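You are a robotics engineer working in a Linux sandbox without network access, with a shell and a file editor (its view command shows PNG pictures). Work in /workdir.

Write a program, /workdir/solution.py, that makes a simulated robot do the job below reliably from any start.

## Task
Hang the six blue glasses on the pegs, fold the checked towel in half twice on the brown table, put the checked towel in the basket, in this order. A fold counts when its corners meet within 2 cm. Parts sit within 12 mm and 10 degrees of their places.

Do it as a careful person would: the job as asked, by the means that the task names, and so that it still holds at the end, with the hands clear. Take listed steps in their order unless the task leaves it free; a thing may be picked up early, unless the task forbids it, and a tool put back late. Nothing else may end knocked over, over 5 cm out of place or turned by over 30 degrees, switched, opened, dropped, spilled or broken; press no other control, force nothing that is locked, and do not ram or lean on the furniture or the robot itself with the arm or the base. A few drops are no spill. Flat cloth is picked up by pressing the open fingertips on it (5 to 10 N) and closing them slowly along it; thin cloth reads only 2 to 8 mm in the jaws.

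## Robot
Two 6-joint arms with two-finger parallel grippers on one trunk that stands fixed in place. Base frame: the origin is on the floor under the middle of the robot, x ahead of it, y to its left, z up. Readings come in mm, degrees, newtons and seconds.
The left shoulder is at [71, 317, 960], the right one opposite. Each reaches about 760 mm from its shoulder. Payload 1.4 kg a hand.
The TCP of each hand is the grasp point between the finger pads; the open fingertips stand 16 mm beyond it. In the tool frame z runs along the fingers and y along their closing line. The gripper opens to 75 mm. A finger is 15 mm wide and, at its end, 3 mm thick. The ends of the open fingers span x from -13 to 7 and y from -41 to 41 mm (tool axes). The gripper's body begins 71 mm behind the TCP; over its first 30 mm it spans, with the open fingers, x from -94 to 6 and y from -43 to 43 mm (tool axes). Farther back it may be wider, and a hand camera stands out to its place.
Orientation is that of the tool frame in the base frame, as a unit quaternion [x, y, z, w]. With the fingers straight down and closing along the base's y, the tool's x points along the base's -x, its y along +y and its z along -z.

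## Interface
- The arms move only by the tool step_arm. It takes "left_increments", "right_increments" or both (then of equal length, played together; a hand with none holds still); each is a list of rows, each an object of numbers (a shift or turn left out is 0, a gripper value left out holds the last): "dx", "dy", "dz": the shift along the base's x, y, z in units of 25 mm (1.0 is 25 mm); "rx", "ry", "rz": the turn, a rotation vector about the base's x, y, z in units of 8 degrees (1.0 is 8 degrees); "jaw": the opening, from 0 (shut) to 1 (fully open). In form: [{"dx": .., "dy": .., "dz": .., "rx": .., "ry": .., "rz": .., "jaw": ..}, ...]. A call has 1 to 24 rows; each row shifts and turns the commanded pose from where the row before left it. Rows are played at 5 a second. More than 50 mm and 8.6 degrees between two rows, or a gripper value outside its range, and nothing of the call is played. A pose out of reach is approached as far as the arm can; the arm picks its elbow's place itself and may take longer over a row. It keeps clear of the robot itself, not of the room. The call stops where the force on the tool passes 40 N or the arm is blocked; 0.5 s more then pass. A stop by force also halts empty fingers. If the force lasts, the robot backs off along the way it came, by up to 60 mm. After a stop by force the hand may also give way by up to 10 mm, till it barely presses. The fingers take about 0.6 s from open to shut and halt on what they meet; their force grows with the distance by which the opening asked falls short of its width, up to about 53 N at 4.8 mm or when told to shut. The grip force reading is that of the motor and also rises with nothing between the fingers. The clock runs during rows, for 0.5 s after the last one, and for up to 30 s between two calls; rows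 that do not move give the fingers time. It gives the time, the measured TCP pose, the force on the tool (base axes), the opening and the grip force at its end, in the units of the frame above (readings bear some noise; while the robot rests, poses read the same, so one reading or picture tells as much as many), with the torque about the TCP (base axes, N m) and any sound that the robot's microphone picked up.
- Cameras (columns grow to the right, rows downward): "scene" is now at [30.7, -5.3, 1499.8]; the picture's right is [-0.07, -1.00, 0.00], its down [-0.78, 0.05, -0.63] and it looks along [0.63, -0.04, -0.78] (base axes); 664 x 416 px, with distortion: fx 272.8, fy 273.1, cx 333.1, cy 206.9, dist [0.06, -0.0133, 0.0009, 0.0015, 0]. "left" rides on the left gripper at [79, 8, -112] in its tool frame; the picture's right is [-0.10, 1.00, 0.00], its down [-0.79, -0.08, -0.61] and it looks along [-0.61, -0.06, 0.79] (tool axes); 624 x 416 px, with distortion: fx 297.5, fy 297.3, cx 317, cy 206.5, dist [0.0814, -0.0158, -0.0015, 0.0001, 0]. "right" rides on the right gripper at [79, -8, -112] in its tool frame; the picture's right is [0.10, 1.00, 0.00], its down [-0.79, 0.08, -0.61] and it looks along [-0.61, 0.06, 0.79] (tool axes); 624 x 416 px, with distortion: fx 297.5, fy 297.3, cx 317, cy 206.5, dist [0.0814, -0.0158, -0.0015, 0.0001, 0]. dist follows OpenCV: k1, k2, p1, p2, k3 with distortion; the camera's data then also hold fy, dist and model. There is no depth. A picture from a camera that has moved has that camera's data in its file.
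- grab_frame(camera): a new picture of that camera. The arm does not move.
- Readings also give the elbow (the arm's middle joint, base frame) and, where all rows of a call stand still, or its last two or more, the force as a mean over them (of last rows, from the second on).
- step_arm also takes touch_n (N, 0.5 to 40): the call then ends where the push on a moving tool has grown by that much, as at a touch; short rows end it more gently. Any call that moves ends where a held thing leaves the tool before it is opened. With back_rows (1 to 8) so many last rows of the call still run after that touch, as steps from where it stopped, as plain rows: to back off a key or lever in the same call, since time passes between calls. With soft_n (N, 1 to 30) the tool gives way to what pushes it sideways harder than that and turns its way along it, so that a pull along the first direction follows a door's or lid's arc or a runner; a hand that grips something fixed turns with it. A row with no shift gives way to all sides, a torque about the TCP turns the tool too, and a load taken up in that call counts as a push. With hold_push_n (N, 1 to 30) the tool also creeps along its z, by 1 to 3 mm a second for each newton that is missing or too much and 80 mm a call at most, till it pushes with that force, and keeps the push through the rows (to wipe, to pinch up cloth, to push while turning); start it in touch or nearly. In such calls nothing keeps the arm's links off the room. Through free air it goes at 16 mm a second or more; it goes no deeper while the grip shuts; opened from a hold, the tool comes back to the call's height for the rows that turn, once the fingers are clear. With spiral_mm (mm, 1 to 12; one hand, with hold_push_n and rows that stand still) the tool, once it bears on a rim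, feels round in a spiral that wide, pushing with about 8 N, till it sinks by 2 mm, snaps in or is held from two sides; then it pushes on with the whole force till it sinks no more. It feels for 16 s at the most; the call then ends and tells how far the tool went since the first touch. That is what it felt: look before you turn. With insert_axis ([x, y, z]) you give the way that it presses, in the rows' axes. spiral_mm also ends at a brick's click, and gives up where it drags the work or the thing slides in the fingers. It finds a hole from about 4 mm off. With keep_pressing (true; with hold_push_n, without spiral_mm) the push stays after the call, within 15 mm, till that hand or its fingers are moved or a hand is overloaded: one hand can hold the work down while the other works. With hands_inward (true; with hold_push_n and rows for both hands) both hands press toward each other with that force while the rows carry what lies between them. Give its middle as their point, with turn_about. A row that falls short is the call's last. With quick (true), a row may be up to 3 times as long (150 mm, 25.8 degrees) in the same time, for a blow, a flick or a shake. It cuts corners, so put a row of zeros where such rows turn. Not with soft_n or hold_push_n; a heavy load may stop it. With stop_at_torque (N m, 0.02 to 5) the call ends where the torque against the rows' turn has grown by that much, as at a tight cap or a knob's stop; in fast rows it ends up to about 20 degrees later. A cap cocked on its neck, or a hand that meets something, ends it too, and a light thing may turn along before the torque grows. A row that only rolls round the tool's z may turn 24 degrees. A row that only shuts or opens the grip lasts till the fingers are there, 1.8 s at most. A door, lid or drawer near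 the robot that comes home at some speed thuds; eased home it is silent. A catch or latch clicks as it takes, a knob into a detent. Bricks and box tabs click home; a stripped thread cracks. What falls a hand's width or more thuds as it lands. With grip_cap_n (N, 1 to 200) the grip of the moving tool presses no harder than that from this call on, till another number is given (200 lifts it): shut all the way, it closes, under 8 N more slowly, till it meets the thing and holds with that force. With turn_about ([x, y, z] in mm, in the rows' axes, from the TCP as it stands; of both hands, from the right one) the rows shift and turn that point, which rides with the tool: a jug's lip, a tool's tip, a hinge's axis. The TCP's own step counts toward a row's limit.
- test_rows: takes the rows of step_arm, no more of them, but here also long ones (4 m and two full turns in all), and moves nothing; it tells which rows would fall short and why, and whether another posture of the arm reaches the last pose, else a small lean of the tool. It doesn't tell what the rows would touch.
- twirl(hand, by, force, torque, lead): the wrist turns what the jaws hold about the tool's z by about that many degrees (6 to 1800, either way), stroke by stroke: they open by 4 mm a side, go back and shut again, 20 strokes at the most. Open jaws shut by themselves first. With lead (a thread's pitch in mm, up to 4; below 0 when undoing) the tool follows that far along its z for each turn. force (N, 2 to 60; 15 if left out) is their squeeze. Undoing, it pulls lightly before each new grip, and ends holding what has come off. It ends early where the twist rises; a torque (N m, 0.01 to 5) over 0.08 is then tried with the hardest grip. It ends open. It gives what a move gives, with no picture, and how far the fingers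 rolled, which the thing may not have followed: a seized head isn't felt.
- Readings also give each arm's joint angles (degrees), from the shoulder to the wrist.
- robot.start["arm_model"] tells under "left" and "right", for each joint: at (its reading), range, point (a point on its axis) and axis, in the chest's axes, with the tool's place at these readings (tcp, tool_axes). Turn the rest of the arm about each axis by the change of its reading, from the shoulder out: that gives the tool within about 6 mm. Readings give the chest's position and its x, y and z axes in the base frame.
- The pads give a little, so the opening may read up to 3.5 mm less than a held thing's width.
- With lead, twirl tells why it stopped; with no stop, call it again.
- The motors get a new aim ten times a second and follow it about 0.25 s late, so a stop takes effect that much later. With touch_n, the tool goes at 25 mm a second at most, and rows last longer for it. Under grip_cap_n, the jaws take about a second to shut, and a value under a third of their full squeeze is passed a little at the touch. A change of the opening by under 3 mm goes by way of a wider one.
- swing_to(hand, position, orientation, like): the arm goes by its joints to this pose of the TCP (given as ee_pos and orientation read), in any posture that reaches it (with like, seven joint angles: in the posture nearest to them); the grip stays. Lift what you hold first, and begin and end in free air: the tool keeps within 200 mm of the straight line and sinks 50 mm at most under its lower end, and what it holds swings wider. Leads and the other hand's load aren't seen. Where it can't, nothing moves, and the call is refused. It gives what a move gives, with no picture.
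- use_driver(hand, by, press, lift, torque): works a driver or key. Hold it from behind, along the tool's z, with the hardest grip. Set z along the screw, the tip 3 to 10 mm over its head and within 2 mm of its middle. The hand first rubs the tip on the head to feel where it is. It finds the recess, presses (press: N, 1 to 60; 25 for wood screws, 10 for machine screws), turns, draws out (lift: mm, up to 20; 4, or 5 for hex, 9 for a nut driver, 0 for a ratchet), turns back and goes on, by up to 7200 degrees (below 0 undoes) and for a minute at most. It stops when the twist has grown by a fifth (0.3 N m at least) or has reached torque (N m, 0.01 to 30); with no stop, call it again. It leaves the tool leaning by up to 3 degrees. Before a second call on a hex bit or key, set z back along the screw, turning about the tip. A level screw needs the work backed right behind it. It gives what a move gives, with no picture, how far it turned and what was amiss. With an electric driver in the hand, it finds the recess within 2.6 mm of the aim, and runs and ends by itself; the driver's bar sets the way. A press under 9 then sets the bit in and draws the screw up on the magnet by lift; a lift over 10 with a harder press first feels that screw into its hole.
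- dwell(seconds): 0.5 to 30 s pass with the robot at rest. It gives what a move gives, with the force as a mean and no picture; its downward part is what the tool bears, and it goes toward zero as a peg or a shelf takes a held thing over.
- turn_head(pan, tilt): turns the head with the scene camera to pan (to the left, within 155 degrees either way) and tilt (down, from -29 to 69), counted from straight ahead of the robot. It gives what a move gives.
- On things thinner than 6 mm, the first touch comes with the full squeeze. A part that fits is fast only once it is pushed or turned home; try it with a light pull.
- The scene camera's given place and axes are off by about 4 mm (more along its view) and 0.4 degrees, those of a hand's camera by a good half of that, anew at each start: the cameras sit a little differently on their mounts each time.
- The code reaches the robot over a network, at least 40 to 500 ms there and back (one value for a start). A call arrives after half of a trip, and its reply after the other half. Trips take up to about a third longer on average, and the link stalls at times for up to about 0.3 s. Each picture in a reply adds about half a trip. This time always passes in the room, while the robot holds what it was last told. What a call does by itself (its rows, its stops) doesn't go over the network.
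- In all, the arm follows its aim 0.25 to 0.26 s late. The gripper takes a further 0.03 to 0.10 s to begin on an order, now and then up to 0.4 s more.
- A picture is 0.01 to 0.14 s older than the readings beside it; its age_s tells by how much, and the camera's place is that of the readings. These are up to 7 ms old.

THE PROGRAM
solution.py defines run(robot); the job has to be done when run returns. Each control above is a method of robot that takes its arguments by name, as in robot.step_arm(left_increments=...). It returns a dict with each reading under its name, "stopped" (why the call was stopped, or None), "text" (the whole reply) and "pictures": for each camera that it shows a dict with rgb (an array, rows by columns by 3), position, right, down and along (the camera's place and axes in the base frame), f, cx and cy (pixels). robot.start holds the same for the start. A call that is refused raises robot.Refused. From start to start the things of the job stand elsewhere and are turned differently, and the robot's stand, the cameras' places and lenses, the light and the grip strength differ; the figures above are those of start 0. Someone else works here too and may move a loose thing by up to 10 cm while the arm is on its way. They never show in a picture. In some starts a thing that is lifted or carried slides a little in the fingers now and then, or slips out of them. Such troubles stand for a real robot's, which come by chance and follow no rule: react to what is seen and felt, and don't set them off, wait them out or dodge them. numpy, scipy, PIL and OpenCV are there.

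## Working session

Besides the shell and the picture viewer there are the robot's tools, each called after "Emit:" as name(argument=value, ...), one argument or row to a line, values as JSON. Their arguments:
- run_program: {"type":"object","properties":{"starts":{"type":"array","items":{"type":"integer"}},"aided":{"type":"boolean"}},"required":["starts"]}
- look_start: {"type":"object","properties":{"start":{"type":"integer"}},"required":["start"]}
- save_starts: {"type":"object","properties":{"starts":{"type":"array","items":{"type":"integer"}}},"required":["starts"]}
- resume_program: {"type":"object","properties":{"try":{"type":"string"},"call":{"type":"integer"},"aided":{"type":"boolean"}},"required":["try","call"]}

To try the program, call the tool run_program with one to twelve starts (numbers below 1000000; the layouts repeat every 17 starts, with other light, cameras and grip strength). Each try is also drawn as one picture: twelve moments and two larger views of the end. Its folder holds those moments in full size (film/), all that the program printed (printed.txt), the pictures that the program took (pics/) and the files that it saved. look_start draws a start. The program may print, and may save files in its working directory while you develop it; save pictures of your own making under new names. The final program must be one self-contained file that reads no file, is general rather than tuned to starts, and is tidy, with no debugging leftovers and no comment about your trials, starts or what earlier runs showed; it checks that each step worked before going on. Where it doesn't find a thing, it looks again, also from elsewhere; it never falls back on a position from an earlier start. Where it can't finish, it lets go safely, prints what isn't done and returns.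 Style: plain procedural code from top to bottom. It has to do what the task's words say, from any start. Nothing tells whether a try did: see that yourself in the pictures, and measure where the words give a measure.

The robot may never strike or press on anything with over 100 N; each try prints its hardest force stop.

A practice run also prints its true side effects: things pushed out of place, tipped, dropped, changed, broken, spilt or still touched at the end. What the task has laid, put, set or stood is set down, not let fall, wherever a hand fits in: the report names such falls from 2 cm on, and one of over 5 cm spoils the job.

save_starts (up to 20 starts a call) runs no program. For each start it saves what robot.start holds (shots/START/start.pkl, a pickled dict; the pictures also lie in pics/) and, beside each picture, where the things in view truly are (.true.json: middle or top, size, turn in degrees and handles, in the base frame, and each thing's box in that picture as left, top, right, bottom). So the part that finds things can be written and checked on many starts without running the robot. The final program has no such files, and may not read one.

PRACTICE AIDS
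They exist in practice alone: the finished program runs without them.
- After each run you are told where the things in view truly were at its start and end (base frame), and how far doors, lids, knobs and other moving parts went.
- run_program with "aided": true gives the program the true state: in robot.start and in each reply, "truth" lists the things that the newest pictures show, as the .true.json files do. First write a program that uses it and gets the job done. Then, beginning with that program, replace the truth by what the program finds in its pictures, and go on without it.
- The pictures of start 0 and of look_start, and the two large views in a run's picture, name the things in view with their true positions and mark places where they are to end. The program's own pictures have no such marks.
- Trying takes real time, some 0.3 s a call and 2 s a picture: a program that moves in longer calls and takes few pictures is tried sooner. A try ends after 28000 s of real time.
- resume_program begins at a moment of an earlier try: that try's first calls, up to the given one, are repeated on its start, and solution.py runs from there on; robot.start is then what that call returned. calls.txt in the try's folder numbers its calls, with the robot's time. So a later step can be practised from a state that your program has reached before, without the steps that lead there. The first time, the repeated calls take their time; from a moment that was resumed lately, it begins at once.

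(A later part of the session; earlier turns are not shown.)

```bash
cd /workdir/dev; cat parts/p2_cam.py; cat parts/p4_towel_see.py
```

```text
# ---------------------------------------------------------------- cameras

TABLE_HUE = np.array([0.41, -0.43])     # log(red / green), log(blue / green) of the lit table


def look(camera):
    """A new picture, with the joint readings it was taken at."""
    view = dict(bot.robot.grab_frame(camera=camera)["pictures"][camera], name=camera)
    view["read"] = (np.array(view["position"], float),
                    Rotation.from_matrix([view["right"], view["down"], view["along"]]).as_matrix())
    view["joints"] = {hand: joints(hand) for hand in HANDS}
    view["sides"] = {hand: bot.arm[hand].side for hand in HANDS}
    view["widths"] = {hand: width(hand) for hand in HANDS}
    add_colours(view)
    return correct(view)


def add_colours(view):
    """Log colour ratios u and v, balanced so that the table has its known hue."""
    rgb = cv2.GaussianBlur(view["rgb"].astype(np.float32), (0, 0), 0.8)
    log = np.log(rgb + 8)
    hue = np.dstack([log[..., 0] - log[..., 1], log[..., 2] - log[..., 1]])
    bright = rgb[::3, ::3, 0] > 60
    samples, mode = hue[::3, ::3][bright], TABLE_HUE
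    for radius in (0.25, 0.15, 0.08, 0.06):
        near = np.linalg.norm(samples - mode, axis=1) < radius
        if near.sum() > 100:
            mode = np.median(samples[near], axis=0)
    level = np.median(rgb[::3, ::3, 0][bright][near]) if near.sum() > 100 else 140.0
    if near.sum() > 2500 or view["name"] not in bot.balance:
        bot.balance[view["name"]] = mode, level
    mode, level = bot.balance[view["name"]]
    hue += (TABLE_HUE - mode).astype(np.float32)
    view.update(u=hue[..., 0], v=hue[..., 1], light=rgb / level)


def corrected(view, errors):
    """Place and axes of a camera, given the errors of its arm and of its mount."""
    place, axes = view["read"]
    place, axes = place + errors[-6:-3] @ axes, turn(errors[-3:]) @ axes
    if view["name"] in HANDS:
        hand = view["name"]
        q, side = view["joints"][hand], view["sides"][hand]
        (p0, R0, _), (p1, R1, _) = forward(hand, q), forward(hand, true_joints(q, side, errors))
        place, axes = p1 + R1 @ R0.T @ (place - p0), axes @ R0 @ R1.T
    return place, axes


def correct(view):
    arm = bot.arm.get(view["name"])
    view["place"], view["axes"] = corrected(view, arm.errors if arm else bot.head_error)
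    return view


def project(view, points):
    """Pixels of points; those far outside the view get a pixel outside the picture."""
    X = (np.asarray(points, float) - view["place"]) @ view["axes"].T
    depth = np.maximum(X[..., 2], 1e-6)
    x, y = X[..., 0] / depth, X[..., 1] / depth
    outside = np.hypot(x, y) > 1.8
    x, y = np.where(outside, -1.8, x), np.where(outside, -1.8, y)
    k1, k2, p1, p2, k3 = view["dist"]
    r2 = np.minimum(x * x + y * y, 3.3)
    gain = 1 + r2 * (k1 + r2 * (k2 + r2 * k3))
    return np.stack([view["f"] * (x * gain + 2 * p1 * x * y + p2 * (r2 + 2 * x * x)) + view["cx"],
                     view["fy"] * (y * gain + 2 * p2 * x * y + p1 * (r2 + 2 * y * y)) + view["cy"]], -1)


def sight_lines(view, pixels):
    """Directions of pixels in the camera's own axes, scaled to a depth of 1."""
    if not len(pixels):
        return np.zeros((0, 3))
    K = np.array([[view["f"], 0, view["cx"]], [0, view["fy"], view["cy"]], [0, 0, 1.0]])
    flat = cv2.undistortPoints(np.asarray(pixels, float).reshape(-1, 1, 2), K,
                               np.array(view["dist"], float))[:, 0]
    return np.c_[flat, np.ones(len(flat))]


def on_level(place, axes, lines, z):
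    rays = lines @ axes
    return place + rays * ((z - place[2]) / np.minimum(rays[:, 2], -1e-3))[:, None]


def robot_mask(view):
    """The pixels that the robot itself may cover."""
    mask = np.zeros(view["u"].shape, np.uint8)
    for hand in HANDS:
        q = true_joints(view["joints"][hand], view["sides"][hand], bot.arm[hand].errors)
        tip, R, _ = forward(hand, q)
        half = view["widths"][hand] / 2
        parts = [[(x, side * (half + y), z) for xs, ys, z in (((-14, 4), (-2, 5), 2), ((-30, 8), (-2, 36), -78))
                  for x in xs for y in ys] for side in (-1, 1)]
        parts.append(list(itertools.product((-60, 8), (-62, 62), (-95, -72))))
        for part in parts:
            pixels = project(view, tip + np.array(part) @ R.T)
            if pixels.min() > -150:
                cv2.fillConvexPoly(mask, cv2.convexHull(pixels.astype(np.int32)), 1)
        for ball in arm_balls(hand, q) if hand != view["name"] else []:
            reach, pixel = dist(ball[:3], view["place"]), project(view, ball[:3])
            depth = (ball[:3] - view["place"]) @ view["axes"][2]
            if depth > 0.5 * reach:
                cv2.circle(mask, pixel.astype(int).tolist(), int(view["f"] * ball[3] * reach / depth ** 2), 1, -1)
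    return mask > 0


def plan_grid(centre, half, cell):
    """Points of a square map seen from above; its rows run along x and its columns along y."""
    steps = np.arange(-half, half + cell / 2, cell)
    return np.dstack(np.meshgrid(centre[0] + steps, centre[1] + steps, indexing="ij"))


def from_above(view, layer, grid, z=TABLE, outside=0.0):
    """A layer of a picture, resampled on a map at the height z."""
    pixels = project(view, np.dstack([grid, np.full(grid.shape[:2], z)])).astype(np.float32)
    return cv2.remap(layer.astype(np.float32), pixels[..., 0], pixels[..., 1], cv2.INTER_LINEAR,
                     borderValue=outside)


def disc(radius):
    return cv2.getStructuringElement(cv2.MORPH_ELLIPSE, (2 * int(radius) + 1,) * 2)


def grown(mask, cells):
    return cv2.dilate(mask.astype(np.uint8), disc(cells)) > 0


def shrunk(mask, cells):
    return cv2.erode(mask.astype(np.uint8), disc(cells)) > 0


def biggest(mask, weight=None):
    labels, count = ndi.label(mask)
    sizes = ndi.sum(mask if weight is None else weight, labels, np.arange(1, count + 1))
    return labels == 1 + np.argmax(sizes) if count else mask


def map_point(grid, cell_index):
    return grid[0, 0] + np.asarray(cell_index, float) * (grid[1, 1] - grid[0, 0])


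# ---------------------------------------------------------------- calibration

def table_spots(view):
    """Sight lines to the light spots of the table cloth."""
    grid = plan_grid((600, 50), 640, 2.0)
    plain = np.hypot(view["u"] - 0.39, 0.7 * (view["v"] + 0.44)) < 0.11
    plain = ndi.binary_erosion(ndi.binary_closing(plain, iterations=2), iterations=3)
    known = (from_above(view, plain, grid) > 0.99).astype(np.float32)
    shade = from_above(view, np.log(view["light"][..., :2].sum(2) + 0.05), grid) * known
    fine, coarse = (cv2.GaussianBlur(shade, (0, 0), s) / (cv2.GaussianBlur(known, (0, 0), s) + 1e-3)
                    for s in (2.2, 8))
    spots = (fine - coarse) * known
    peaks = (spots == ndi.maximum_filter(spots, 13)) & (spots > 0.035)
    peaks &= ndi.distance_transform_edt(known) > 5
    found = []
    for i, j in np.argwhere(peaks[6:-6, 6:-6]):
        patch = np.maximum(spots[i:i + 13, j:j + 13] - 0.5 * spots[i + 6, j + 6], 0)
        point = at(map_point(grid, np.array(ndi.center_of_mass(patch)) + (i, j)), TABLE)
        if unit(view["place"] - point)[2] > 0.3:
            found.append(point)
    return sight_lines(view, project(view, found) if found else [])


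def pair_spots(place, axes, lines, marks, within):
    """Pairs (spot of a hand's picture, spot of the scene picture) that lie in the same direction."""
    rays, wanted = lines @ axes, marks - place
    cosine = (rays / np.linalg.norm(rays, axis=1)[:, None]) @ (
        wanted / np.linalg.norm(wanted, axis=1)[:, None]).T
    angle = np.degrees(np.arccos(np.minimum(cosine.max(1), 1)))
    return np.flatnonzero(angle < within), cosine.argmax(1)[angle < within], angle


def first_offsets(hand, views, marks):
    """Joint offsets that give the twist of the tool at which most spots agree."""
    frames = [forward(hand, view["joints"][hand]) for view in views]

    def agreement(twist):
        total = 0.0
        for view, (tip, R, _) in zip(views, frames):
            spin = turn(R @ twist)
            angle = pair_spots(tip + spin @ (view["read"][0] - tip), view["read"][1] @ spin.T,
                               view["spots"], marks, 0)[2]
            total += np.exp(-(angle / 1.8) ** 2).sum()
        return total - 0.01 * np.dot(twist, twist)

    twist = max(itertools.product(np.arange(-7.5, 8, 1.5), repeat=3), key=agreement)
    J = np.vstack([J / [[8], [8], [8], [0.02], [0.02], [0.02]] for _, _, J in frames])
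    wanted = np.concatenate([np.r_[0, 0, 0, R @ twist / 0.02] for _, R, _ in frames])
    return np.linalg.lstsq(J, wanted, rcond=None)[0]


def slopes(function, x, step=0.02):
    """Value of a function and its Jacobian."""
    value = function(x)
    return value, np.array([(function(x + dx) - value) / step for dx in step * np.eye(len(x))]).T


def calibrate(scene, views):
    """Find the errors of both arms and of the cameras from spots that two cameras both see."""
    for view in [scene] + views:
        if "spots" not in view:
            view["spots"] = table_spots(view)
    views = [view for view in views if len(view["spots"]) > 1]
    marks = on_level(*scene["read"], scene["spots"], TABLE)
    spread = np.r_[1, 3, 3, 3, 2, 2, [0.8] * 6, 0.15, 0.1, 0.1, 0.3, 0.3, 0.3, [1.5] * 3, [0.2] * 3]
    usual = np.r_[np.zeros(12), 0.1, 0, 0, 0.2, 0.3, 0.1, np.zeros(6)]
    spread, usual = np.r_[spread, spread, 3, 3, 5, [0.35] * 3], np.r_[usual, usual, np.zeros(6)]
    x = usual.copy()
    for k, hand in enumerate(HANDS):
        own = [view for view in views if view["name"] == hand]
        if len(own) < 3 or len(marks) < 6:
            return False
        x[24 * k:24 * k + 6] = first_offsets(hand, own, marks)

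    for within in (3.5, 3.0, 2.5, 2.0, 2.0, 1.6, 1.6):
        normal, pull = np.diag(spread ** -2.0), (usual - x) / spread ** 2
        left_over = {hand: [] for hand in HANDS}
        marks = on_level(*corrected(scene, x[48:]), scene["spots"], TABLE)
        for view in views:
            hand = view["name"]
            used = np.r_[24 * HANDS.index(hand) + np.arange(24), 48:54]
            own, other, _ = pair_spots(*corrected(view, x[used[:24]]), view["spots"], marks, within)

            def misses(errors):
                place, axes = corrected(view, errors[:24])
                X = (on_level(*corrected(scene, errors[24:]), scene["spots"][other], TABLE) - place) @ axes.T
                q = view["joints"][hand]
                tip = forward(hand, true_joints(q, 0, errors))[0] - forward(hand, q)[0]
                return np.r_[(X - view["spots"][own] * X[:, 2:])[:, :2].ravel(), tip / 10]

            miss, J = slopes(misses, x[used])
            slack = J[:, :6] * 0.15
            weight = np.linalg.inv(np.diag(4 + miss ** 2) + slack @ slack.T)
            normal[np.ix_(used, used)] += J.T @ weight @ J
            pull[used] -= J.T @ weight @ miss
            left_over[hand] += list(np.abs(miss[:-3]))
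        x += np.linalg.solve(normal, pull)
    dbg("calib", [(len(m) // 2, round(float(np.median(m)), 2)) for m in left_over.values()], sum(len(v["spots"]) for v in views), len(marks), "\n", x[:24], "\n", x[24:48], x[48:])  #DBG
    for k, hand in enumerate(HANDS):
        bot.arm[hand].errors = x[24 * k:24 * k + 24]
        bot.arm[hand].goal, bot.arm[hand].aim = angles(hand), where(hand)
    bot.head_error = x[48:]
    return all(len(miss) >= 36 and np.median(miss) < 2.0 for miss in left_over.values())


def ready_pose(hand):
    """Where a hand waits, clear of the table and of the scene camera's view."""
    side = 1 if hand == "left" else -1
    return np.array([250.0, 430.0 * side, 1000.0]), tool(30 * side, 25)


def swing_home(hand):
    """Go to the waiting place by the joints, which also makes the motors' aim known again."""
    arm = bot.arm[hand]
    q = read_joints(inverse(hand, ready_pose(hand))[0], 0, arm.errors)
    tip, R, _ = forward(hand, q)
    like = np.zeros(7)
    like[arm.used] = q
    try:
        bot.now = bot.robot.swing_to(hand=hand, position=(tip - R @ TIP).tolist(), like=like.tolist(),
                                     orientation=Rotation.from_matrix(R).as_quat().tolist())
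    except bot.robot.Refused:
        dbg("swing refused")  #DBG
        return
    restart_aim(hand, q, bool(bot.now["stopped"]))
    dbg("swing"); dbg_call([hand])  #DBG


def park(hands=HANDS):
    """Rise, and take the hands back to their waiting places."""
    routes = {}
    for hand in hands:
        p, R = bot.arm[hand].aim
        if dist(p, ready_pose(hand)[0]) > 8 or bot.arm[hand].unsure:
            routes[hand] = [leaned(hand, at(p, max(p[2], 890)), R), ready_pose(hand)]
    try:
        if routes:
            travel(routes, step=44, rest=1)
    except Miss:
        pass
    for hand in 2 * list(hands):
        if bot.arm[hand].unsure:
            swing_home(hand)


def survey():
    """Look at the table from many postures, and calibrate the arms and the cameras with it."""
    travel({hand: [ready_pose(hand)] for hand in HANDS}, step=44)
    bot.now = bot.robot.turn_head(pan=6, tilt=52)
    bot.first_scene, bot.views = look("scene"), []
    stops = [(400, 430, 950, 12, 0, 0), (450, 330, 910, 22, 12, 15), (390, 200, 950, 14, -12, -18),
             (470, 60, 920, 30, 10, 20), (380, -20, 905, 16, 25, -5), (420, 120, 905, 24, -10, 0),
             (500, 400, 930, 40, 0, -15), (400, 300, 905, 6, 14, 12)]
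    for again in (0, 1):
        for x, y, z, tilt, yaw, roll in stops:
            places = {"left": np.array([x + 30 * again, y, z]),
                      "right": np.array([x + 30 * again, y - 370, z])}
            travel({hand: [(p, tool(bearing(hand, p) + yaw, tilt + 6 * again + 10 * (p[1] > 0 and hand == "right"), roll))]
                    for hand, p in places.items()}, step=44, rest=2)
            bot.views += [look(hand) for hand in HANDS]
        if calibrate(bot.first_scene, bot.views):
            return
    raise Trouble("the cameras do not agree on where the table is")


# ---------------------------------------------------------------- seeing the towel and what stands round it

LONG, SHORT = 376.0, 280.0                                  # the open towel
CHECK = 36.0                                                # the period of its pattern
MARGINS = (3.5, 18.0, 28.0)                                 # from its hems to the first red stripe
BASKET, TRAY = (130.0, 140.0, 50.0), (90.0, 130.0, 10.0)    # half length, half width, height


def rim(place, size, z):
    """Points round a box that stands at (x, y, turn), at the height z."""
    steps = np.linspace(-1, 1, 21)
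    ring = [(a, b, 0) for a in steps for b in steps if max(abs(a), abs(b)) == 1]
    return at(place, z) + (np.array(ring) * size) @ turn([0, 0, place[2]]).T


def box(place, size):
    return np.vstack([rim(place, size, TABLE), rim(place, size, TABLE + size[2])])


def find_box(view, layer, size, around, half):
    """The place (x, y, turn) of the box that shows in a layer, and its share of agreement."""
    layer = (layer * ~robot_mask(view)).astype(np.float32)
    grid = plan_grid(around, half, 5.0)
    cover = cv2.blur(from_above(view, layer, grid, TABLE + size[2] / 2), (int(size[1] / 2.8), int(size[0] / 2.8)))
    xy = grid[np.unravel_index(cover.argmax(), cover.shape)]
    fits = [fit(view, layer, lambda x: [box(x, size)], np.r_[xy, angle], (25, 25, 15)) for angle in (0, 30, -30)]
    return max(fits, key=lambda found: layer[paint(view, [box(found[0], size)]) > 0].sum())


def find_basket(view):
    u, v, light = view["u"], view["v"], view["light"][..., 1]
    straw = np.clip(np.minimum.reduce([0.28 - u, -0.24 - v, u - v - 0.34]) / 0.06, -1, 1)
    straw = np.where(light > 0.5, straw, np.minimum(straw, 0))
    place, share = find_box(view, straw, BASKET, (480, -300), 330)
    dbg("basket", place, share)  #DBG
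    if share < 0.4:
        raise Miss("the basket is not to be seen")
    return place


def find_tray(view):
    u, v = view["u"], view["v"]
    white = np.clip(np.minimum(0.2 - u, 0.5 - (u - v)) / 0.08, -1, 1)
    white[paint(view, [solid(foot, GLASS) for foot in pegs(bot.stands[-1])]) > 0] = 0
    place, share = find_box(view, white, TRAY, bot.tray_seen, 190)
    dbg("tray", place, share)  #DBG
    return place


def find_edge(view):
    """The x of the table's near edge."""
    grid = plan_grid((500, 50), 450, 3.0)[:, 50:250]
    known = from_above(view, robot_mask(view), grid, outside=1.0) < 0.01
    lit = (np.hypot(view["u"] - 0.4, view["v"] + 0.44) < 0.12) & (view["light"][..., 0] > 0.72)
    share = ((from_above(view, lit, grid) > 0.5) & known).sum(1) / np.maximum(known.sum(1), 40)
    return grid[np.argmax(ndi.minimum_filter1d(share, 15, origin=-7) > 0.2), 0, 0]


def choose_site(view):
    """The roomiest place for the open towel: the middle of its near hem, and its heading."""
    if bot.tray is None:
        bot.edge, bot.tray = find_edge(view), find_tray(view)
    bot.basket = find_basket(view)
    things = np.vstack([box(bot.tray, TRAY), stand_solids(bot.stands[-1])[0],
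                        box(bot.basket, np.add(BASKET, 12))])[:, :2]
    sites, near = [], max(bot.edge + 36, 320)
    for x, y, yaw in itertools.product(np.arange(near, max(near + 1, 410), 21), range(-150, 250, 5), range(-12, 13, 2)):
        hem = np.array([x + LONG / 2 * abs(toward(yaw)[1]), y])
        local = (things - hem) @ np.c_[toward(yaw), toward(yaw + 90)]
        gap = (np.abs(local - (SHORT / 2, 0)) - (SHORT / 2, LONG / 2)).max(axis=1).min()
        sites.append((min(gap, 18) + min(gap, 50) / 5 - 0.5 * abs(yaw) - abs(y) / 20 - x / 12, hem, yaw, gap))
    _, hem, yaw, gap = max(sites, key=lambda site: site[0])
    bot.site = SimpleNamespace(hem=hem, yaw=yaw, out=toward(yaw), left=toward(yaw + 90), spare=hem[0] - near)
    dbg("site", bot.edge, hem, yaw, gap)  #DBG


def on_site(out, left=0.0):
    return bot.site.hem + bot.site.out * out + bot.site.left * left


def towel_map(view, centre, half, cell, z=TABLE + 2):
    """The towel seen from above: its grid, its mask and the cells where it cannot be told."""
    grid = plan_grid(centre, half, cell)
    u, v = view["u"], view["v"]
    things = [box(bot.tray, TRAY)] + stand_solids(bot.stands[-1]) + [solid(foot, GLASS) for foot in pegs(bot.stands[-1])]
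    hidden = from_above(view, robot_mask(view), grid, z, outside=1.0) > 0.01
    hidden |= grown(from_above(view, paint(view, things), grid, z) > 0.5, 7 / cell) | (grid[..., 0] < bot.edge + 2)
    other = (v - u > 0.25) & (v > 0.05)
    yellow = u - v - np.interp(view["light"][..., 1], (0.8, 1.05), (0.58, 0.36))
    cloth = np.maximum.reduce([(v + 0.22) * 2, -yellow, u - 0.6])
    cloth = (from_above(view, np.where(other, -0.3, np.clip(cloth, -0.3, 0.3)), grid, z, -1.0) > 0) & ~hidden
    red = (from_above(view, (u > 0.24) & ((v > -0.19) | (u > 0.55)) & (u + v > 0.1), grid, z) > 0.5) & ~hidden
    pale = (from_above(view, (u < 0.12) & (yellow < -0.06) & ~other, grid, z) > 0.5) & ~hidden
    red &= ~grown(shrunk(red, 24 / cell), 32 / cell) & grown(pale, 16 / cell)
    cloth = shrunk(grown(cloth & grown(red, 48 / cell), 3 / cell), 3 / cell)
    cloth = grown(shrunk(ndi.binary_fill_holes(cloth), 2 / cell), 2 / cell)
    dye = from_above(view, u - np.log(view["light"][..., 1] + 0.05), grid, z)
    return SimpleNamespace(grid=grid, cell=cell, mask=biggest(cloth, red), unknown=hidden, dye=dye)


def outline(towel):
    """The towel's outline in steps of 1 mm, and where it is truly seen."""
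    contours = cv2.findContours(towel.mask.astype(np.uint8), cv2.RETR_EXTERNAL, cv2.CHAIN_APPROX_NONE)[0]
    if not contours or len(contours[0]) * towel.cell < 80:
        return np.zeros((0, 2)), np.zeros(0, bool)
    cells = contours[0][:, 0, ::-1]
    doubtful = grown(np.pad(towel.unknown[1:-1, 1:-1], 1, constant_values=True), 4 / towel.cell)
    line = ndi.gaussian_filter1d(map_point(towel.grid, cells), 1.5 / towel.cell, axis=0, mode="wrap")
    along = np.r_[0, np.cumsum(np.linalg.norm(np.diff(line, axis=0), axis=1))]
    steps = np.arange(along[-1])
    return (np.array([np.interp(steps, along, column) for column in line.T]).T,
            np.interp(steps, along, doubtful[tuple(cells.T)]) == 0)


def fit_line(points):
    """A point and the direction of the line through points, and how far they stray from it."""
    middle = points.mean(0)
    _, spread, axes = np.linalg.svd(points - middle, full_matrices=False)
    return middle, axes[0] * np.sign(axes[0] @ (points[-1] - points[0])), spread[1] / len(points) ** 0.5


def tips(towel, span=40):
    """The pointed places of the towel's outline."""
    line, seen = outline(towel)
    if len(line) < 3 * span:
        return []
    before, after = np.roll(line, span // 2, 0) - line, np.roll(line, -span // 2, 0) - line
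    turning = np.sign(cv2.contourArea(line.astype(np.float32), True))
    opening = (turning * (np.arctan2(*before.T[::-1]) - np.arctan2(*after.T[::-1]))) % (2 * np.pi)
    found = []
    for i in np.flatnonzero((opening == ndi.minimum_filter1d(opening, span, mode="wrap")) & (opening < 2.6)):
        if not seen.take(range(i - span * 3 // 4, i + span * 3 // 4), mode="wrap").all():
            continue
        (a, da, stray_a), (b, db, stray_b) = (
            fit_line(line.take(i + way * np.arange(7, span), 0, mode="wrap")) for way in (-1, 1))
        angle = np.degrees(np.arccos(np.clip(da @ db, -1, 1)))
        tip = SimpleNamespace(at=line[i], inward=unit(unit(a - line[i]) + unit(b - line[i])), angle=angle,
                              edges=(da, db), stray=max(stray_a, stray_b), blunt=20.0)
        if 25 < angle < 150:
            meeting = a + da * np.linalg.solve(np.c_[da, -db], b - a)[0]
            tip.blunt = dist(meeting, line[i])
            if tip.blunt < 8:
                tip.at = meeting
        found.append(tip)
    return found


def corner_near(towel, point, inward, within=30):
    """The square corner of the outline that lies near point, or None."""
    found = [tip.at for tip in tips(towel) if dist(tip.at, point) < within and tip.inward @ unit(inward) > 0.85
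             and abs(tip.angle - 90) < 16 and tip.blunt < 7]
    return min(found, key=lambda corner: dist(corner, point), default=None)


def on_map(towel, layer, points):
    return ndi.map_coordinates(layer, np.moveaxis((points - towel.grid[0, 0]) / towel.cell, -1, 0), order=1, mode="nearest")


def hems(towel):
    """The parts of the outline that are hems and not folds: a red stripe runs along them at a known depth."""
    line = outline(towel)[0]
    smooth = ndi.gaussian_filter1d(line, 8, axis=0, mode="wrap")
    course = np.arctan2(*(np.roll(smooth, -2, 0) - np.roll(smooth, 2, 0)).T[::-1])
    turning = np.sign(cv2.contourArea(line.astype(np.float32), True))
    inward = turning * np.c_[-np.sin(course), np.cos(course)]
    bend = turning * wrap(np.degrees(np.roll(course, -18) - np.roll(course, 18)))
    sharp = np.flatnonzero((bend > 50) & (bend == ndi.maximum_filter1d(bend, 45, mode="wrap")))
    depths = np.arange(8, 8 + CHECK, 2)
    dye = on_map(towel, towel.dye, line[:, None] + inward[:, None] * depths[:, None])
    wave = ndi.uniform_filter1d((dye * np.exp(2j * np.pi * depths / CHECK)).mean(1), int(CHECK), mode="wrap")
    gains = np.minimum(np.real(wave * np.exp(-2j * np.pi * np.c_[list(MARGINS)] / CHECK)) - 0.065, 0.05)
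    gains[:, sharp] = -100
    order = np.roll(np.arange(len(line)), -bend.argmax())
    found = []
    for _ in range(4):
        sums = np.cumsum(gains[:, order], axis=1)
        rises = sums - np.minimum.accumulate(sums, axis=1)
        kind, last = np.unravel_index(rises.argmax(), rises.shape)
        first = sums[kind, :last + 1].argmin()
        if rises.max() < 2.5:
            break
        gains[:, order[first:last + 1]] = -100
        before, after = (min(gaps % len(line), default=99) for gaps in (order[first] - sharp, sharp - order[last]))
        steps = np.arange(first - (before if before < 55 else 0), last + (after if after < 55 else 0) + 1)
        steps = order[steps % len(line)]
        found.append(SimpleNamespace(line=line[steps], inward=inward[steps], cornered=(before < 55, after < 55),
                                     clearness=rises.max() / len(steps) / 0.05, kind=kind))
    return found


def frame_of(towel):
    """The least rectangle round the towel, and the share of the open towel's area that it covers."""
    cells = np.argwhere(towel.mask).astype(np.float32)
    if len(cells) * towel.cell ** 2 < 3000:
        raise Miss("the towel is not to be seen")
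    corners = map_point(towel.grid, cv2.boxPoints(cv2.minAreaRect(cells)))
    short, long = sorted((corners[1] - corners[0], corners[2] - corners[1]), key=np.linalg.norm)
    frame = SimpleNamespace(middle=corners.mean(0), long=np.linalg.norm(long), short=np.linalg.norm(short),
                            along=unit(long) * (1 if long[1] > 0 else -1), corners=corners,
                            area=len(cells) * towel.cell ** 2 / (LONG * SHORT))
    frame.across = np.array([frame.along[1], -frame.along[0]])
    frame.filled = frame.area * LONG * SHORT / (frame.long * frame.short)
    return frame
```

```bash
cd /workdir/dev; cat parts/p5_towel_hold.py
```

```text
# ---------------------------------------------------------------- taking hold of the towel

PRESS = 7.0                                     # newtons on the fingertips while they pinch
FINGER_MIDDLE = np.array([-6.0, 0.0, 0.0])      # middle of the fingers' ends, from the fingertips


def see_towel():
    """The towel in a new picture of the scene camera, with the hands out of the way."""
    park()
    view = look("scene")
    choose_site(view)
    return towel_map(view, on_site(150), 345, 1.5)


def finger_room(pose, opening):
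    """The gap between a hand and the hung glasses, the basket's wall or the table."""
    posts = [(*foot[:2], 28, PLATE + 95) for foot in pegs(bot.stands[-1])]
    posts += [(x, y, 3, z) for x, y, z in rim(bot.basket, BASKET, TABLE + BASKET[2])]
    return hand_gap(pose, opening, posts)


def finger_pose(point, z, R):
    return at(point, z) - R @ FINGER_MIDDLE * (1, 1, 0), R


def can_pinch(hand, point, R, opening):
    pose = finger_pose(point, TABLE, R)
    return (reaches(hand, pose) and reaches(hand, (pose[0] - 90 * R[:, 2], R))
            and finger_room(pose, opening) > 0)


def pinch_ways(hand, point, inward, opening):
    """Ways to pinch at point, as (cost, axes); the jaws should close along inward."""
    ways, middle = [], point + inward * opening / 2
    for yaw, tilts in itertools.product(range(-90, 91, 15), (range(0, 31, 5), (40, 45, 50))):
        azimuth = bearing(hand, point) + yaw
        for tilt in tilts:
            if can_pinch(hand, middle, tool(azimuth, tilt), opening):
                askew = wrap(azimuth + 90 - heading(inward), 180)
                ways.append(((askew / 50) ** 2 + tilt / 50 + (yaw / 100) ** 2, tool(azimuth, tilt)))
                break
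    return sorted(ways, key=lambda way: way[0])


def level_axes(hand, point, closing, opening):
    """The most upright axes that pinch at point with the jaws closing along this line."""
    nearest = bearing(hand, point) + wrap(heading(closing) - 90 - bearing(hand, point), 180)
    for tilt, azimuth in itertools.product(sorted(range(-30, 46, 5), key=abs), (nearest, nearest + 180)):
        if can_pinch(hand, point, tool(azimuth, tilt), opening):
            return tool(azimuth, tilt)
    raise Miss("there is no room to pinch the towel there")


def move_through(*stages, **options):
    travel({hand: [stage[hand] for stage in stages] for hand in stages[0]}, **options)


def lifted(poses, by):
    return {hand: raised(pose, by) for hand, pose in poses.items()}


def aims(hands):
    return {hand: bot.arm[hand].aim for hand in hands}


def hover_over(poses, opening, half=130):
    """Bring the open hands over their poses on the table, and look."""
    routes = {}
    for hand, (p, R) in poses.items():
        over = (p - 90 * R[:, 2], R)
        high = leaned(hand, at(over[0], 890), R) if bot.arm[hand].aim[0][2] > 880 else over
        routes[hand] = [high, over]
    travel(routes, step=44, jaws={hand: opening for hand in poses}, rest=2)
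    return {hand: towel_map(look(hand), p[:2], half, 1.0) for hand, (p, R) in poses.items()}


def slide_jaws(shifts, opening, press, rows=8):
    """Open or close the fingers while the hands shift along the table."""
    shares = np.r_[np.arange(1, rows + 1) / rows, 1]
    poses = aims(shifts)
    follow({hand: [(p + at(shifts[hand], 0) * share, R) for share in shares] for hand, (p, R) in poses.items()},
           jaws={hand: np.clip(width(hand) + (opening - width(hand)) * shares, 0, FULL_JAW) for hand in shifts},
           push={hand: -UP * press for hand in shifts})


def pinch(poses, shifts=None, press=PRESS):
    """Press the open fingertips on the cloth and close them slowly. Gives the hands that hold it."""
    move_through(lifted(poses, 45), lifted(poses, 16), step=20, rest=2)
    settle(poses, within=3.5, tries=1)
    move_through(poses, step=6)
    follow({hand: [pose] * 3 for hand, pose in poses.items()}, push={hand: -UP * press for hand in poses})
    for hand in poses: bot.spy and look(hand)  #DBG
    if shifts:
        slide_jaws(shifts, 0, press)
    else:
        set_jaws({hand: 0 for hand in poses}, rows=8)
    for hand in poses: bot.spy and look(hand)  #DBG
    follow({hand: [raised(pose, by) for by in (0, 0, 3, 8, 16, 24, 24)] for hand, pose in aims(poses).items()})
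    dbg("PINCH", {hand: width(hand) for hand in poses})  #DBG
    return [hand for hand in poses if holds(hand)]


def holds(hand):
    return 0.5 < width(hand) < 25


def withdraw(hands):
    """Take the open fingers up off the cloth."""
    move_through(lifted(aims(hands), 30), step=12)
    travel({hand: [leaned(hand, *raised(pose, 60))] for hand, pose in aims(hands).items()}, step=30)


def let_go(hands, opening=50):
    set_jaws({hand: opening for hand in hands}, rows=6)
    withdraw(hands)


def abreast(out, height, span, hands=HANDS):
    """Poses of the hands side by side, span apart, over the site."""
    return {hand: leaned(hand, at(on_site(out, span / 2 if hand == "left" else -span / 2), TABLE + height),
                         tool(bot.site.yaw, 0)) for hand in hands}


# ---------------------------------------------------------------- spreading the towel

RUN_UP = 75.0   # how far a towel is dragged while it is laid out, which rolls out tucked hems


def near_corners(towel):
    """The ends of the long hem toward the robot, if the towel lies open across the site."""
    frame = frame_of(towel)
    dbg("frame", frame.long, frame.short, "area", frame.area, "filled", frame.filled, heading(frame.across))  #DBG
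    if frame.area < 0.88 or frame.long < LONG - 15 or frame.across[0] < 0.9:
        return None
    corners = {hand: corner_near(towel, frame.middle + (side * frame.along * frame.long - frame.across * frame.short) / 2,
                                 frame.across - side * frame.along) for hand, side in zip(HANDS, (1, -1))}
    dbg("near corners", corners)  #DBG
    if all(corner is not None for corner in corners.values()) and abs(dist(*corners.values()) - LONG) < 13:
        return corners
    return None


def holds_to_try(towel):
    """Places on the outline to take hold of, each with how likely it is a true corner."""
    line, frame = outline(towel)[0], frame_of(towel)
    found = []
    for tip in tips(towel):
        square = np.exp(-((tip.angle - 90) / (30 if tip.angle < 90 else 16)) ** 2)
        found.append(SimpleNamespace(at=tip.at, inward=tip.inward, angle=tip.angle,
                                     corner=(0.25 + 0.75 * square) * np.exp(-(tip.blunt / 10) ** 2)))
    for angle in heading(frame.along) + np.array([45, 135, 225, 315, 0, 90, 180, 270]):
        point = line[(line @ toward(angle)).argmax()]
        if all(dist(point, hold.at) > 45 for hold in found):
            found.append(SimpleNamespace(at=point, inward=-toward(angle), angle=180.0, corner=0.0))
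    return found


def pair_merit(left, right, frame):
    """How well lifting by two places may open the towel; the ends of a long hem are best."""
    gap = left.at - right.at
    span, askew = np.linalg.norm(gap), abs(wrap(heading(gap) - 90))
    if span < 190 or askew > 115:
        return -10.0
    hem = max(np.exp(-((span - LONG + 10) / 30) ** 2), 0.6 * np.exp(-((span - SHORT + 8) / 22) ** 2))
    merit = (left.corner + right.corner + hem * (0.3 + left.corner * right.corner) + min(span, LONG) / 500
             - 0.9 * (span > LONG + 25) - 0.3 * (askew / 90) ** 2)
    if frame.area > 0.74 and frame.long > LONG - 45:
        merit += 3 * (abs(gap @ frame.along) > 0.72 * frame.long and abs(gap @ frame.across) < 0.33 * frame.short)
    return merit + 0.1 * bot.dice.normal()


def lift_stages(poses):
    """Stages that take both hands from the table to hang side by side, or None if they would meet."""
    a, b = (poses[hand][0] for hand in HANDS)
    span, angle = max(dist(a, b) - 10, 175), heading(a - b)
    start, end = (a + b) / 2, at(on_site(20 - bot.site.spare), TABLE + LONG + 15)
    for rises in ((0.12, 0.35, 0.6, 0.8, 1), (0.07, 0.1, 0.2, 0.5, 1)):
        stages = []
        for share, rise in zip((0, 0.25, 0.5, 0.75, 1), rises):
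            middle = start + (end - start) * (share, share, rise)
            half = at(toward(angle + wrap(bot.site.yaw + 90 - angle) * share), 0) * span / 2
            stages.append({hand: leaned(hand, middle + side * half, blend(poses[hand], (end, tool(bot.site.yaw, 0)), share)[1])
                           for hand, side in zip(HANDS, (1, -1))})
        if all(clearance(stage) > 13 and all(reaches(hand, pose) and finger_room(pose, 0) > 3
                                             for hand, pose in stage.items()) for stage in stages):
            return stages
    return None


def pair_axes(places, ways):
    """The cheapest axes for both hands with which the arms keep clear of each other, or None."""
    pairs = sorted(itertools.product(*ways), key=lambda two: two[0][0] + two[1][0])
    clear = 0
    for (_, Ra), (_, Rb) in pairs[:120]:
        poses = {hand: finger_pose(place.at + place.inward * 22, TABLE, R)
                 for hand, place, R in zip(HANDS, places, (Ra, Rb))}
        if clearance(poses) > 20 and clearance({hand: (p - 90 * R[:, 2], R) for hand, (p, R) in poses.items()}) > 20:
            if lift_stages(poses):
                return Ra, Rb
            clear += 1
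            if clear == 6:
                break
    return None


def choose_pair(towel, opening):
    """Two places to lift the towel by, with the tool's axes for each hand; none if no pair will do."""
    places, frame, ways = holds_to_try(towel), frame_of(towel), {}
    pairs = sorted(((pair_merit(places[a], places[b], frame), a, b)
                    for a, b in itertools.permutations(range(len(places)), 2)), reverse=True)
    dbg("places", [(p.at.round().tolist(), round(p.angle), round(float(p.corner), 2)) for p in places])  #DBG
    for merit, a, b in pairs[:14]:
        for hand, i in zip(HANDS, (a, b)):
            if (hand, i) not in ways:
                ways[hand, i] = pinch_ways(hand, places[i].at, places[i].inward, opening)[:14]
        axes = merit > -5 and pair_axes((places[a], places[b]), (ways["left", a], ways["right", b]))
        if axes:
            dbg("pair", merit, [pair[0] for pair in pairs].index(merit))  #DBG
            return {"left": (places[a], axes[0]), "right": (places[b], axes[1])}
    return {}


def choose_one(towel, opening):
    """One place to lift the towel by, with a hand and its axes."""
    for place in sorted(holds_to_try(towel), key=lambda place: 0.5 * bot.dice.normal() - place.corner):
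        for hand in HANDS if place.at[1] > 0 else HANDS[::-1]:
            for _, R in pinch_ways(hand, place.at, place.inward, opening):
                return {hand: (place, R)}
    raise Trouble("the towel is out of reach")


def pinch_middle(towel, point, inward, closing, opening, inset):
    """Where to put the fingers so that they bear on the cloth as near the tip at point as can be."""
    cloth = towel.mask | (towel.unknown & ((towel.grid - point) @ inward > 25))
    depth = (ndi.distance_transform_edt(cloth) - ndi.distance_transform_edt(~cloth)) * towel.cell
    offsets = towel.grid - point
    near = (np.linalg.norm(offsets, axis=2) < 40) & (depth > 1.5) & towel.mask
    if not near.any():
        raise Miss("the towel is not where it was")
    outness = -offsets @ inward - 0.4 * np.abs(offsets @ [inward[1], -inward[0]])
    tip = towel.grid[near][outness[near].argmax()]
    middles = plan_grid(tip, 70, 2.0).reshape(-1, 2)
    cost = np.linalg.norm(middles - tip - inward * 10, axis=1)
    for side in (-1, 1):
        fingers = middles + side * closing * (opening / 2 + 2)
        cells = (fingers - towel.grid[0, 0]) / towel.cell
        cost += 3 * np.maximum(inset - ndi.map_coordinates(depth, cells.T, order=1, mode="nearest"), 0)
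        cost += 3 * np.maximum(bot.edge + 18 - fingers[:, 0], 0)
    dbg("tip", tip, "moved", tip - point, "middle", middles[cost.argmin()] - tip, "cost", cost.min())  #DBG
    return middles[cost.argmin()], tip


def take_hold(chosen, opening, inset):
    """Pinch the chosen places, after a look from close by. Gives the hands that hold the towel."""
    holding = []
    for attempt in range(2):
        poses = {hand: finger_pose(place.at + place.inward * 22, TABLE, R)
                 for hand, (place, R) in chosen.items() if hand not in holding}
        for hand, towel in hover_over(poses, opening).items():
            place, R = chosen[hand]
            middle, place.at = pinch_middle(towel, place.at, place.inward, unit(R[:2, 1]), opening, inset)
            poses[hand] = finger_pose(middle, TABLE, R)
            dbg("TRY", hand, "opening", opening, "inset", inset, "askew", wrap(heading(R[:, 1]) - heading(place.inward), 180), "tilt", np.degrees(np.arccos(-R[2, 2])), "angle", place.angle)  #DBG
        holding += pinch(poses)
        if len(holding) == len(chosen):
            break
        opening, inset = opening + 15, inset + 6
        set_jaws({hand: opening for hand in chosen if hand not in holding})
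    return holding


def stretch(span):
    """Part the hands till the towel between them is taut. Gives their span."""
    while span < 440 and all(holds(hand) for hand in HANDS):
        reached = dist(where("left")[0], where("right")[0])
        dbg("stretch", span, reached)  #DBG
        if reached < span - 12:
            return reached - 8
        span += 35
        move_through(abreast(20 - bot.site.spare, LONG + 15, span), step=10, rest=2)
    return SHORT


def lay_out(span, hands=HANDS):
    """Lay the hanging towel out over the site, away from the robot, and let it go."""
    length = SHORT if span > SHORT - 15 else LONG
    far = min(length - 18, 650 - bot.site.hem[0])
    run_up = bot.site.spare + (RUN_UP if span else 0)
    move_through(abreast(-run_up, length + 15, span, hands), step=25)
    span = min(span, LONG - 45)
    move_through(abreast((far - run_up) / 2, length / 2 + 10, span, hands), abreast(far - 70, 65, span, hands),
                 abreast(far, 12, span, hands), step=22, rest=1)
    let_go(hands)


def lay_out_by_one(hand):
    other = HANDS[hand == "left"]
    set_jaws({other: 50})
    park([other])
    p, R = bot.arm[hand].aim
    go(hand, leaned(hand, at(p, max(p[2], 900)), R), abreast(20 - bot.site.spare, LONG + 60, 0)[hand], step=28)
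    lay_out(0, [hand])


def recover():
    """After a miss: lay down what a hand still holds, and clear the table."""
    for hand in HANDS:
        try:
            if holds(hand) and where(hand)[0][2] > TABLE + 60:
                lay_out_by_one(hand)
        except Miss:
            pass
    try:
        set_jaws({hand: 50 for hand in HANDS}, rows=5)
        withdraw([hand for hand in HANDS if where(hand)[0][2] < 860] or HANDS)
    except Miss:
        pass
    park()


def spread_once(towel, by_one):
    opening, inset = 42, -3
    chosen = (not by_one and choose_pair(towel, opening)) or choose_one(towel, opening)
    holding = take_hold(chosen, opening, inset)
    stages = len(holding) == 2 and lift_stages(aims(HANDS))
    if stages:
        move_through(*stages, step=28, rest=2)
        span = stretch(dist(*(pose[0] for pose in stages[-1].values())))
        bot.spy and look("scene")  #DBG
        lay_out(span)
    elif holding:
        lay_out_by_one(holding[0])
    else:
        recover()


def spread_towel(rounds=14):
    """Lift the towel and lay it out till it lies open. Gives the ends of its near hem."""
    areas = []
    for _ in range(rounds):
        try:
            towel = see_towel()
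            corners = near_corners(towel)
            if corners:
                return corners
            areas.append(frame_of(towel).area)
            stuck = len(areas) > 2 and max(areas[-3:]) < min(0.74, areas[-3] + 0.05)
            areas = [] if stuck else areas
            spread_once(towel, stuck)
        except Miss as miss:
            dbg("MISS", miss)  #DBG
            recover()
    raise Trouble("the towel does not lie open")
```

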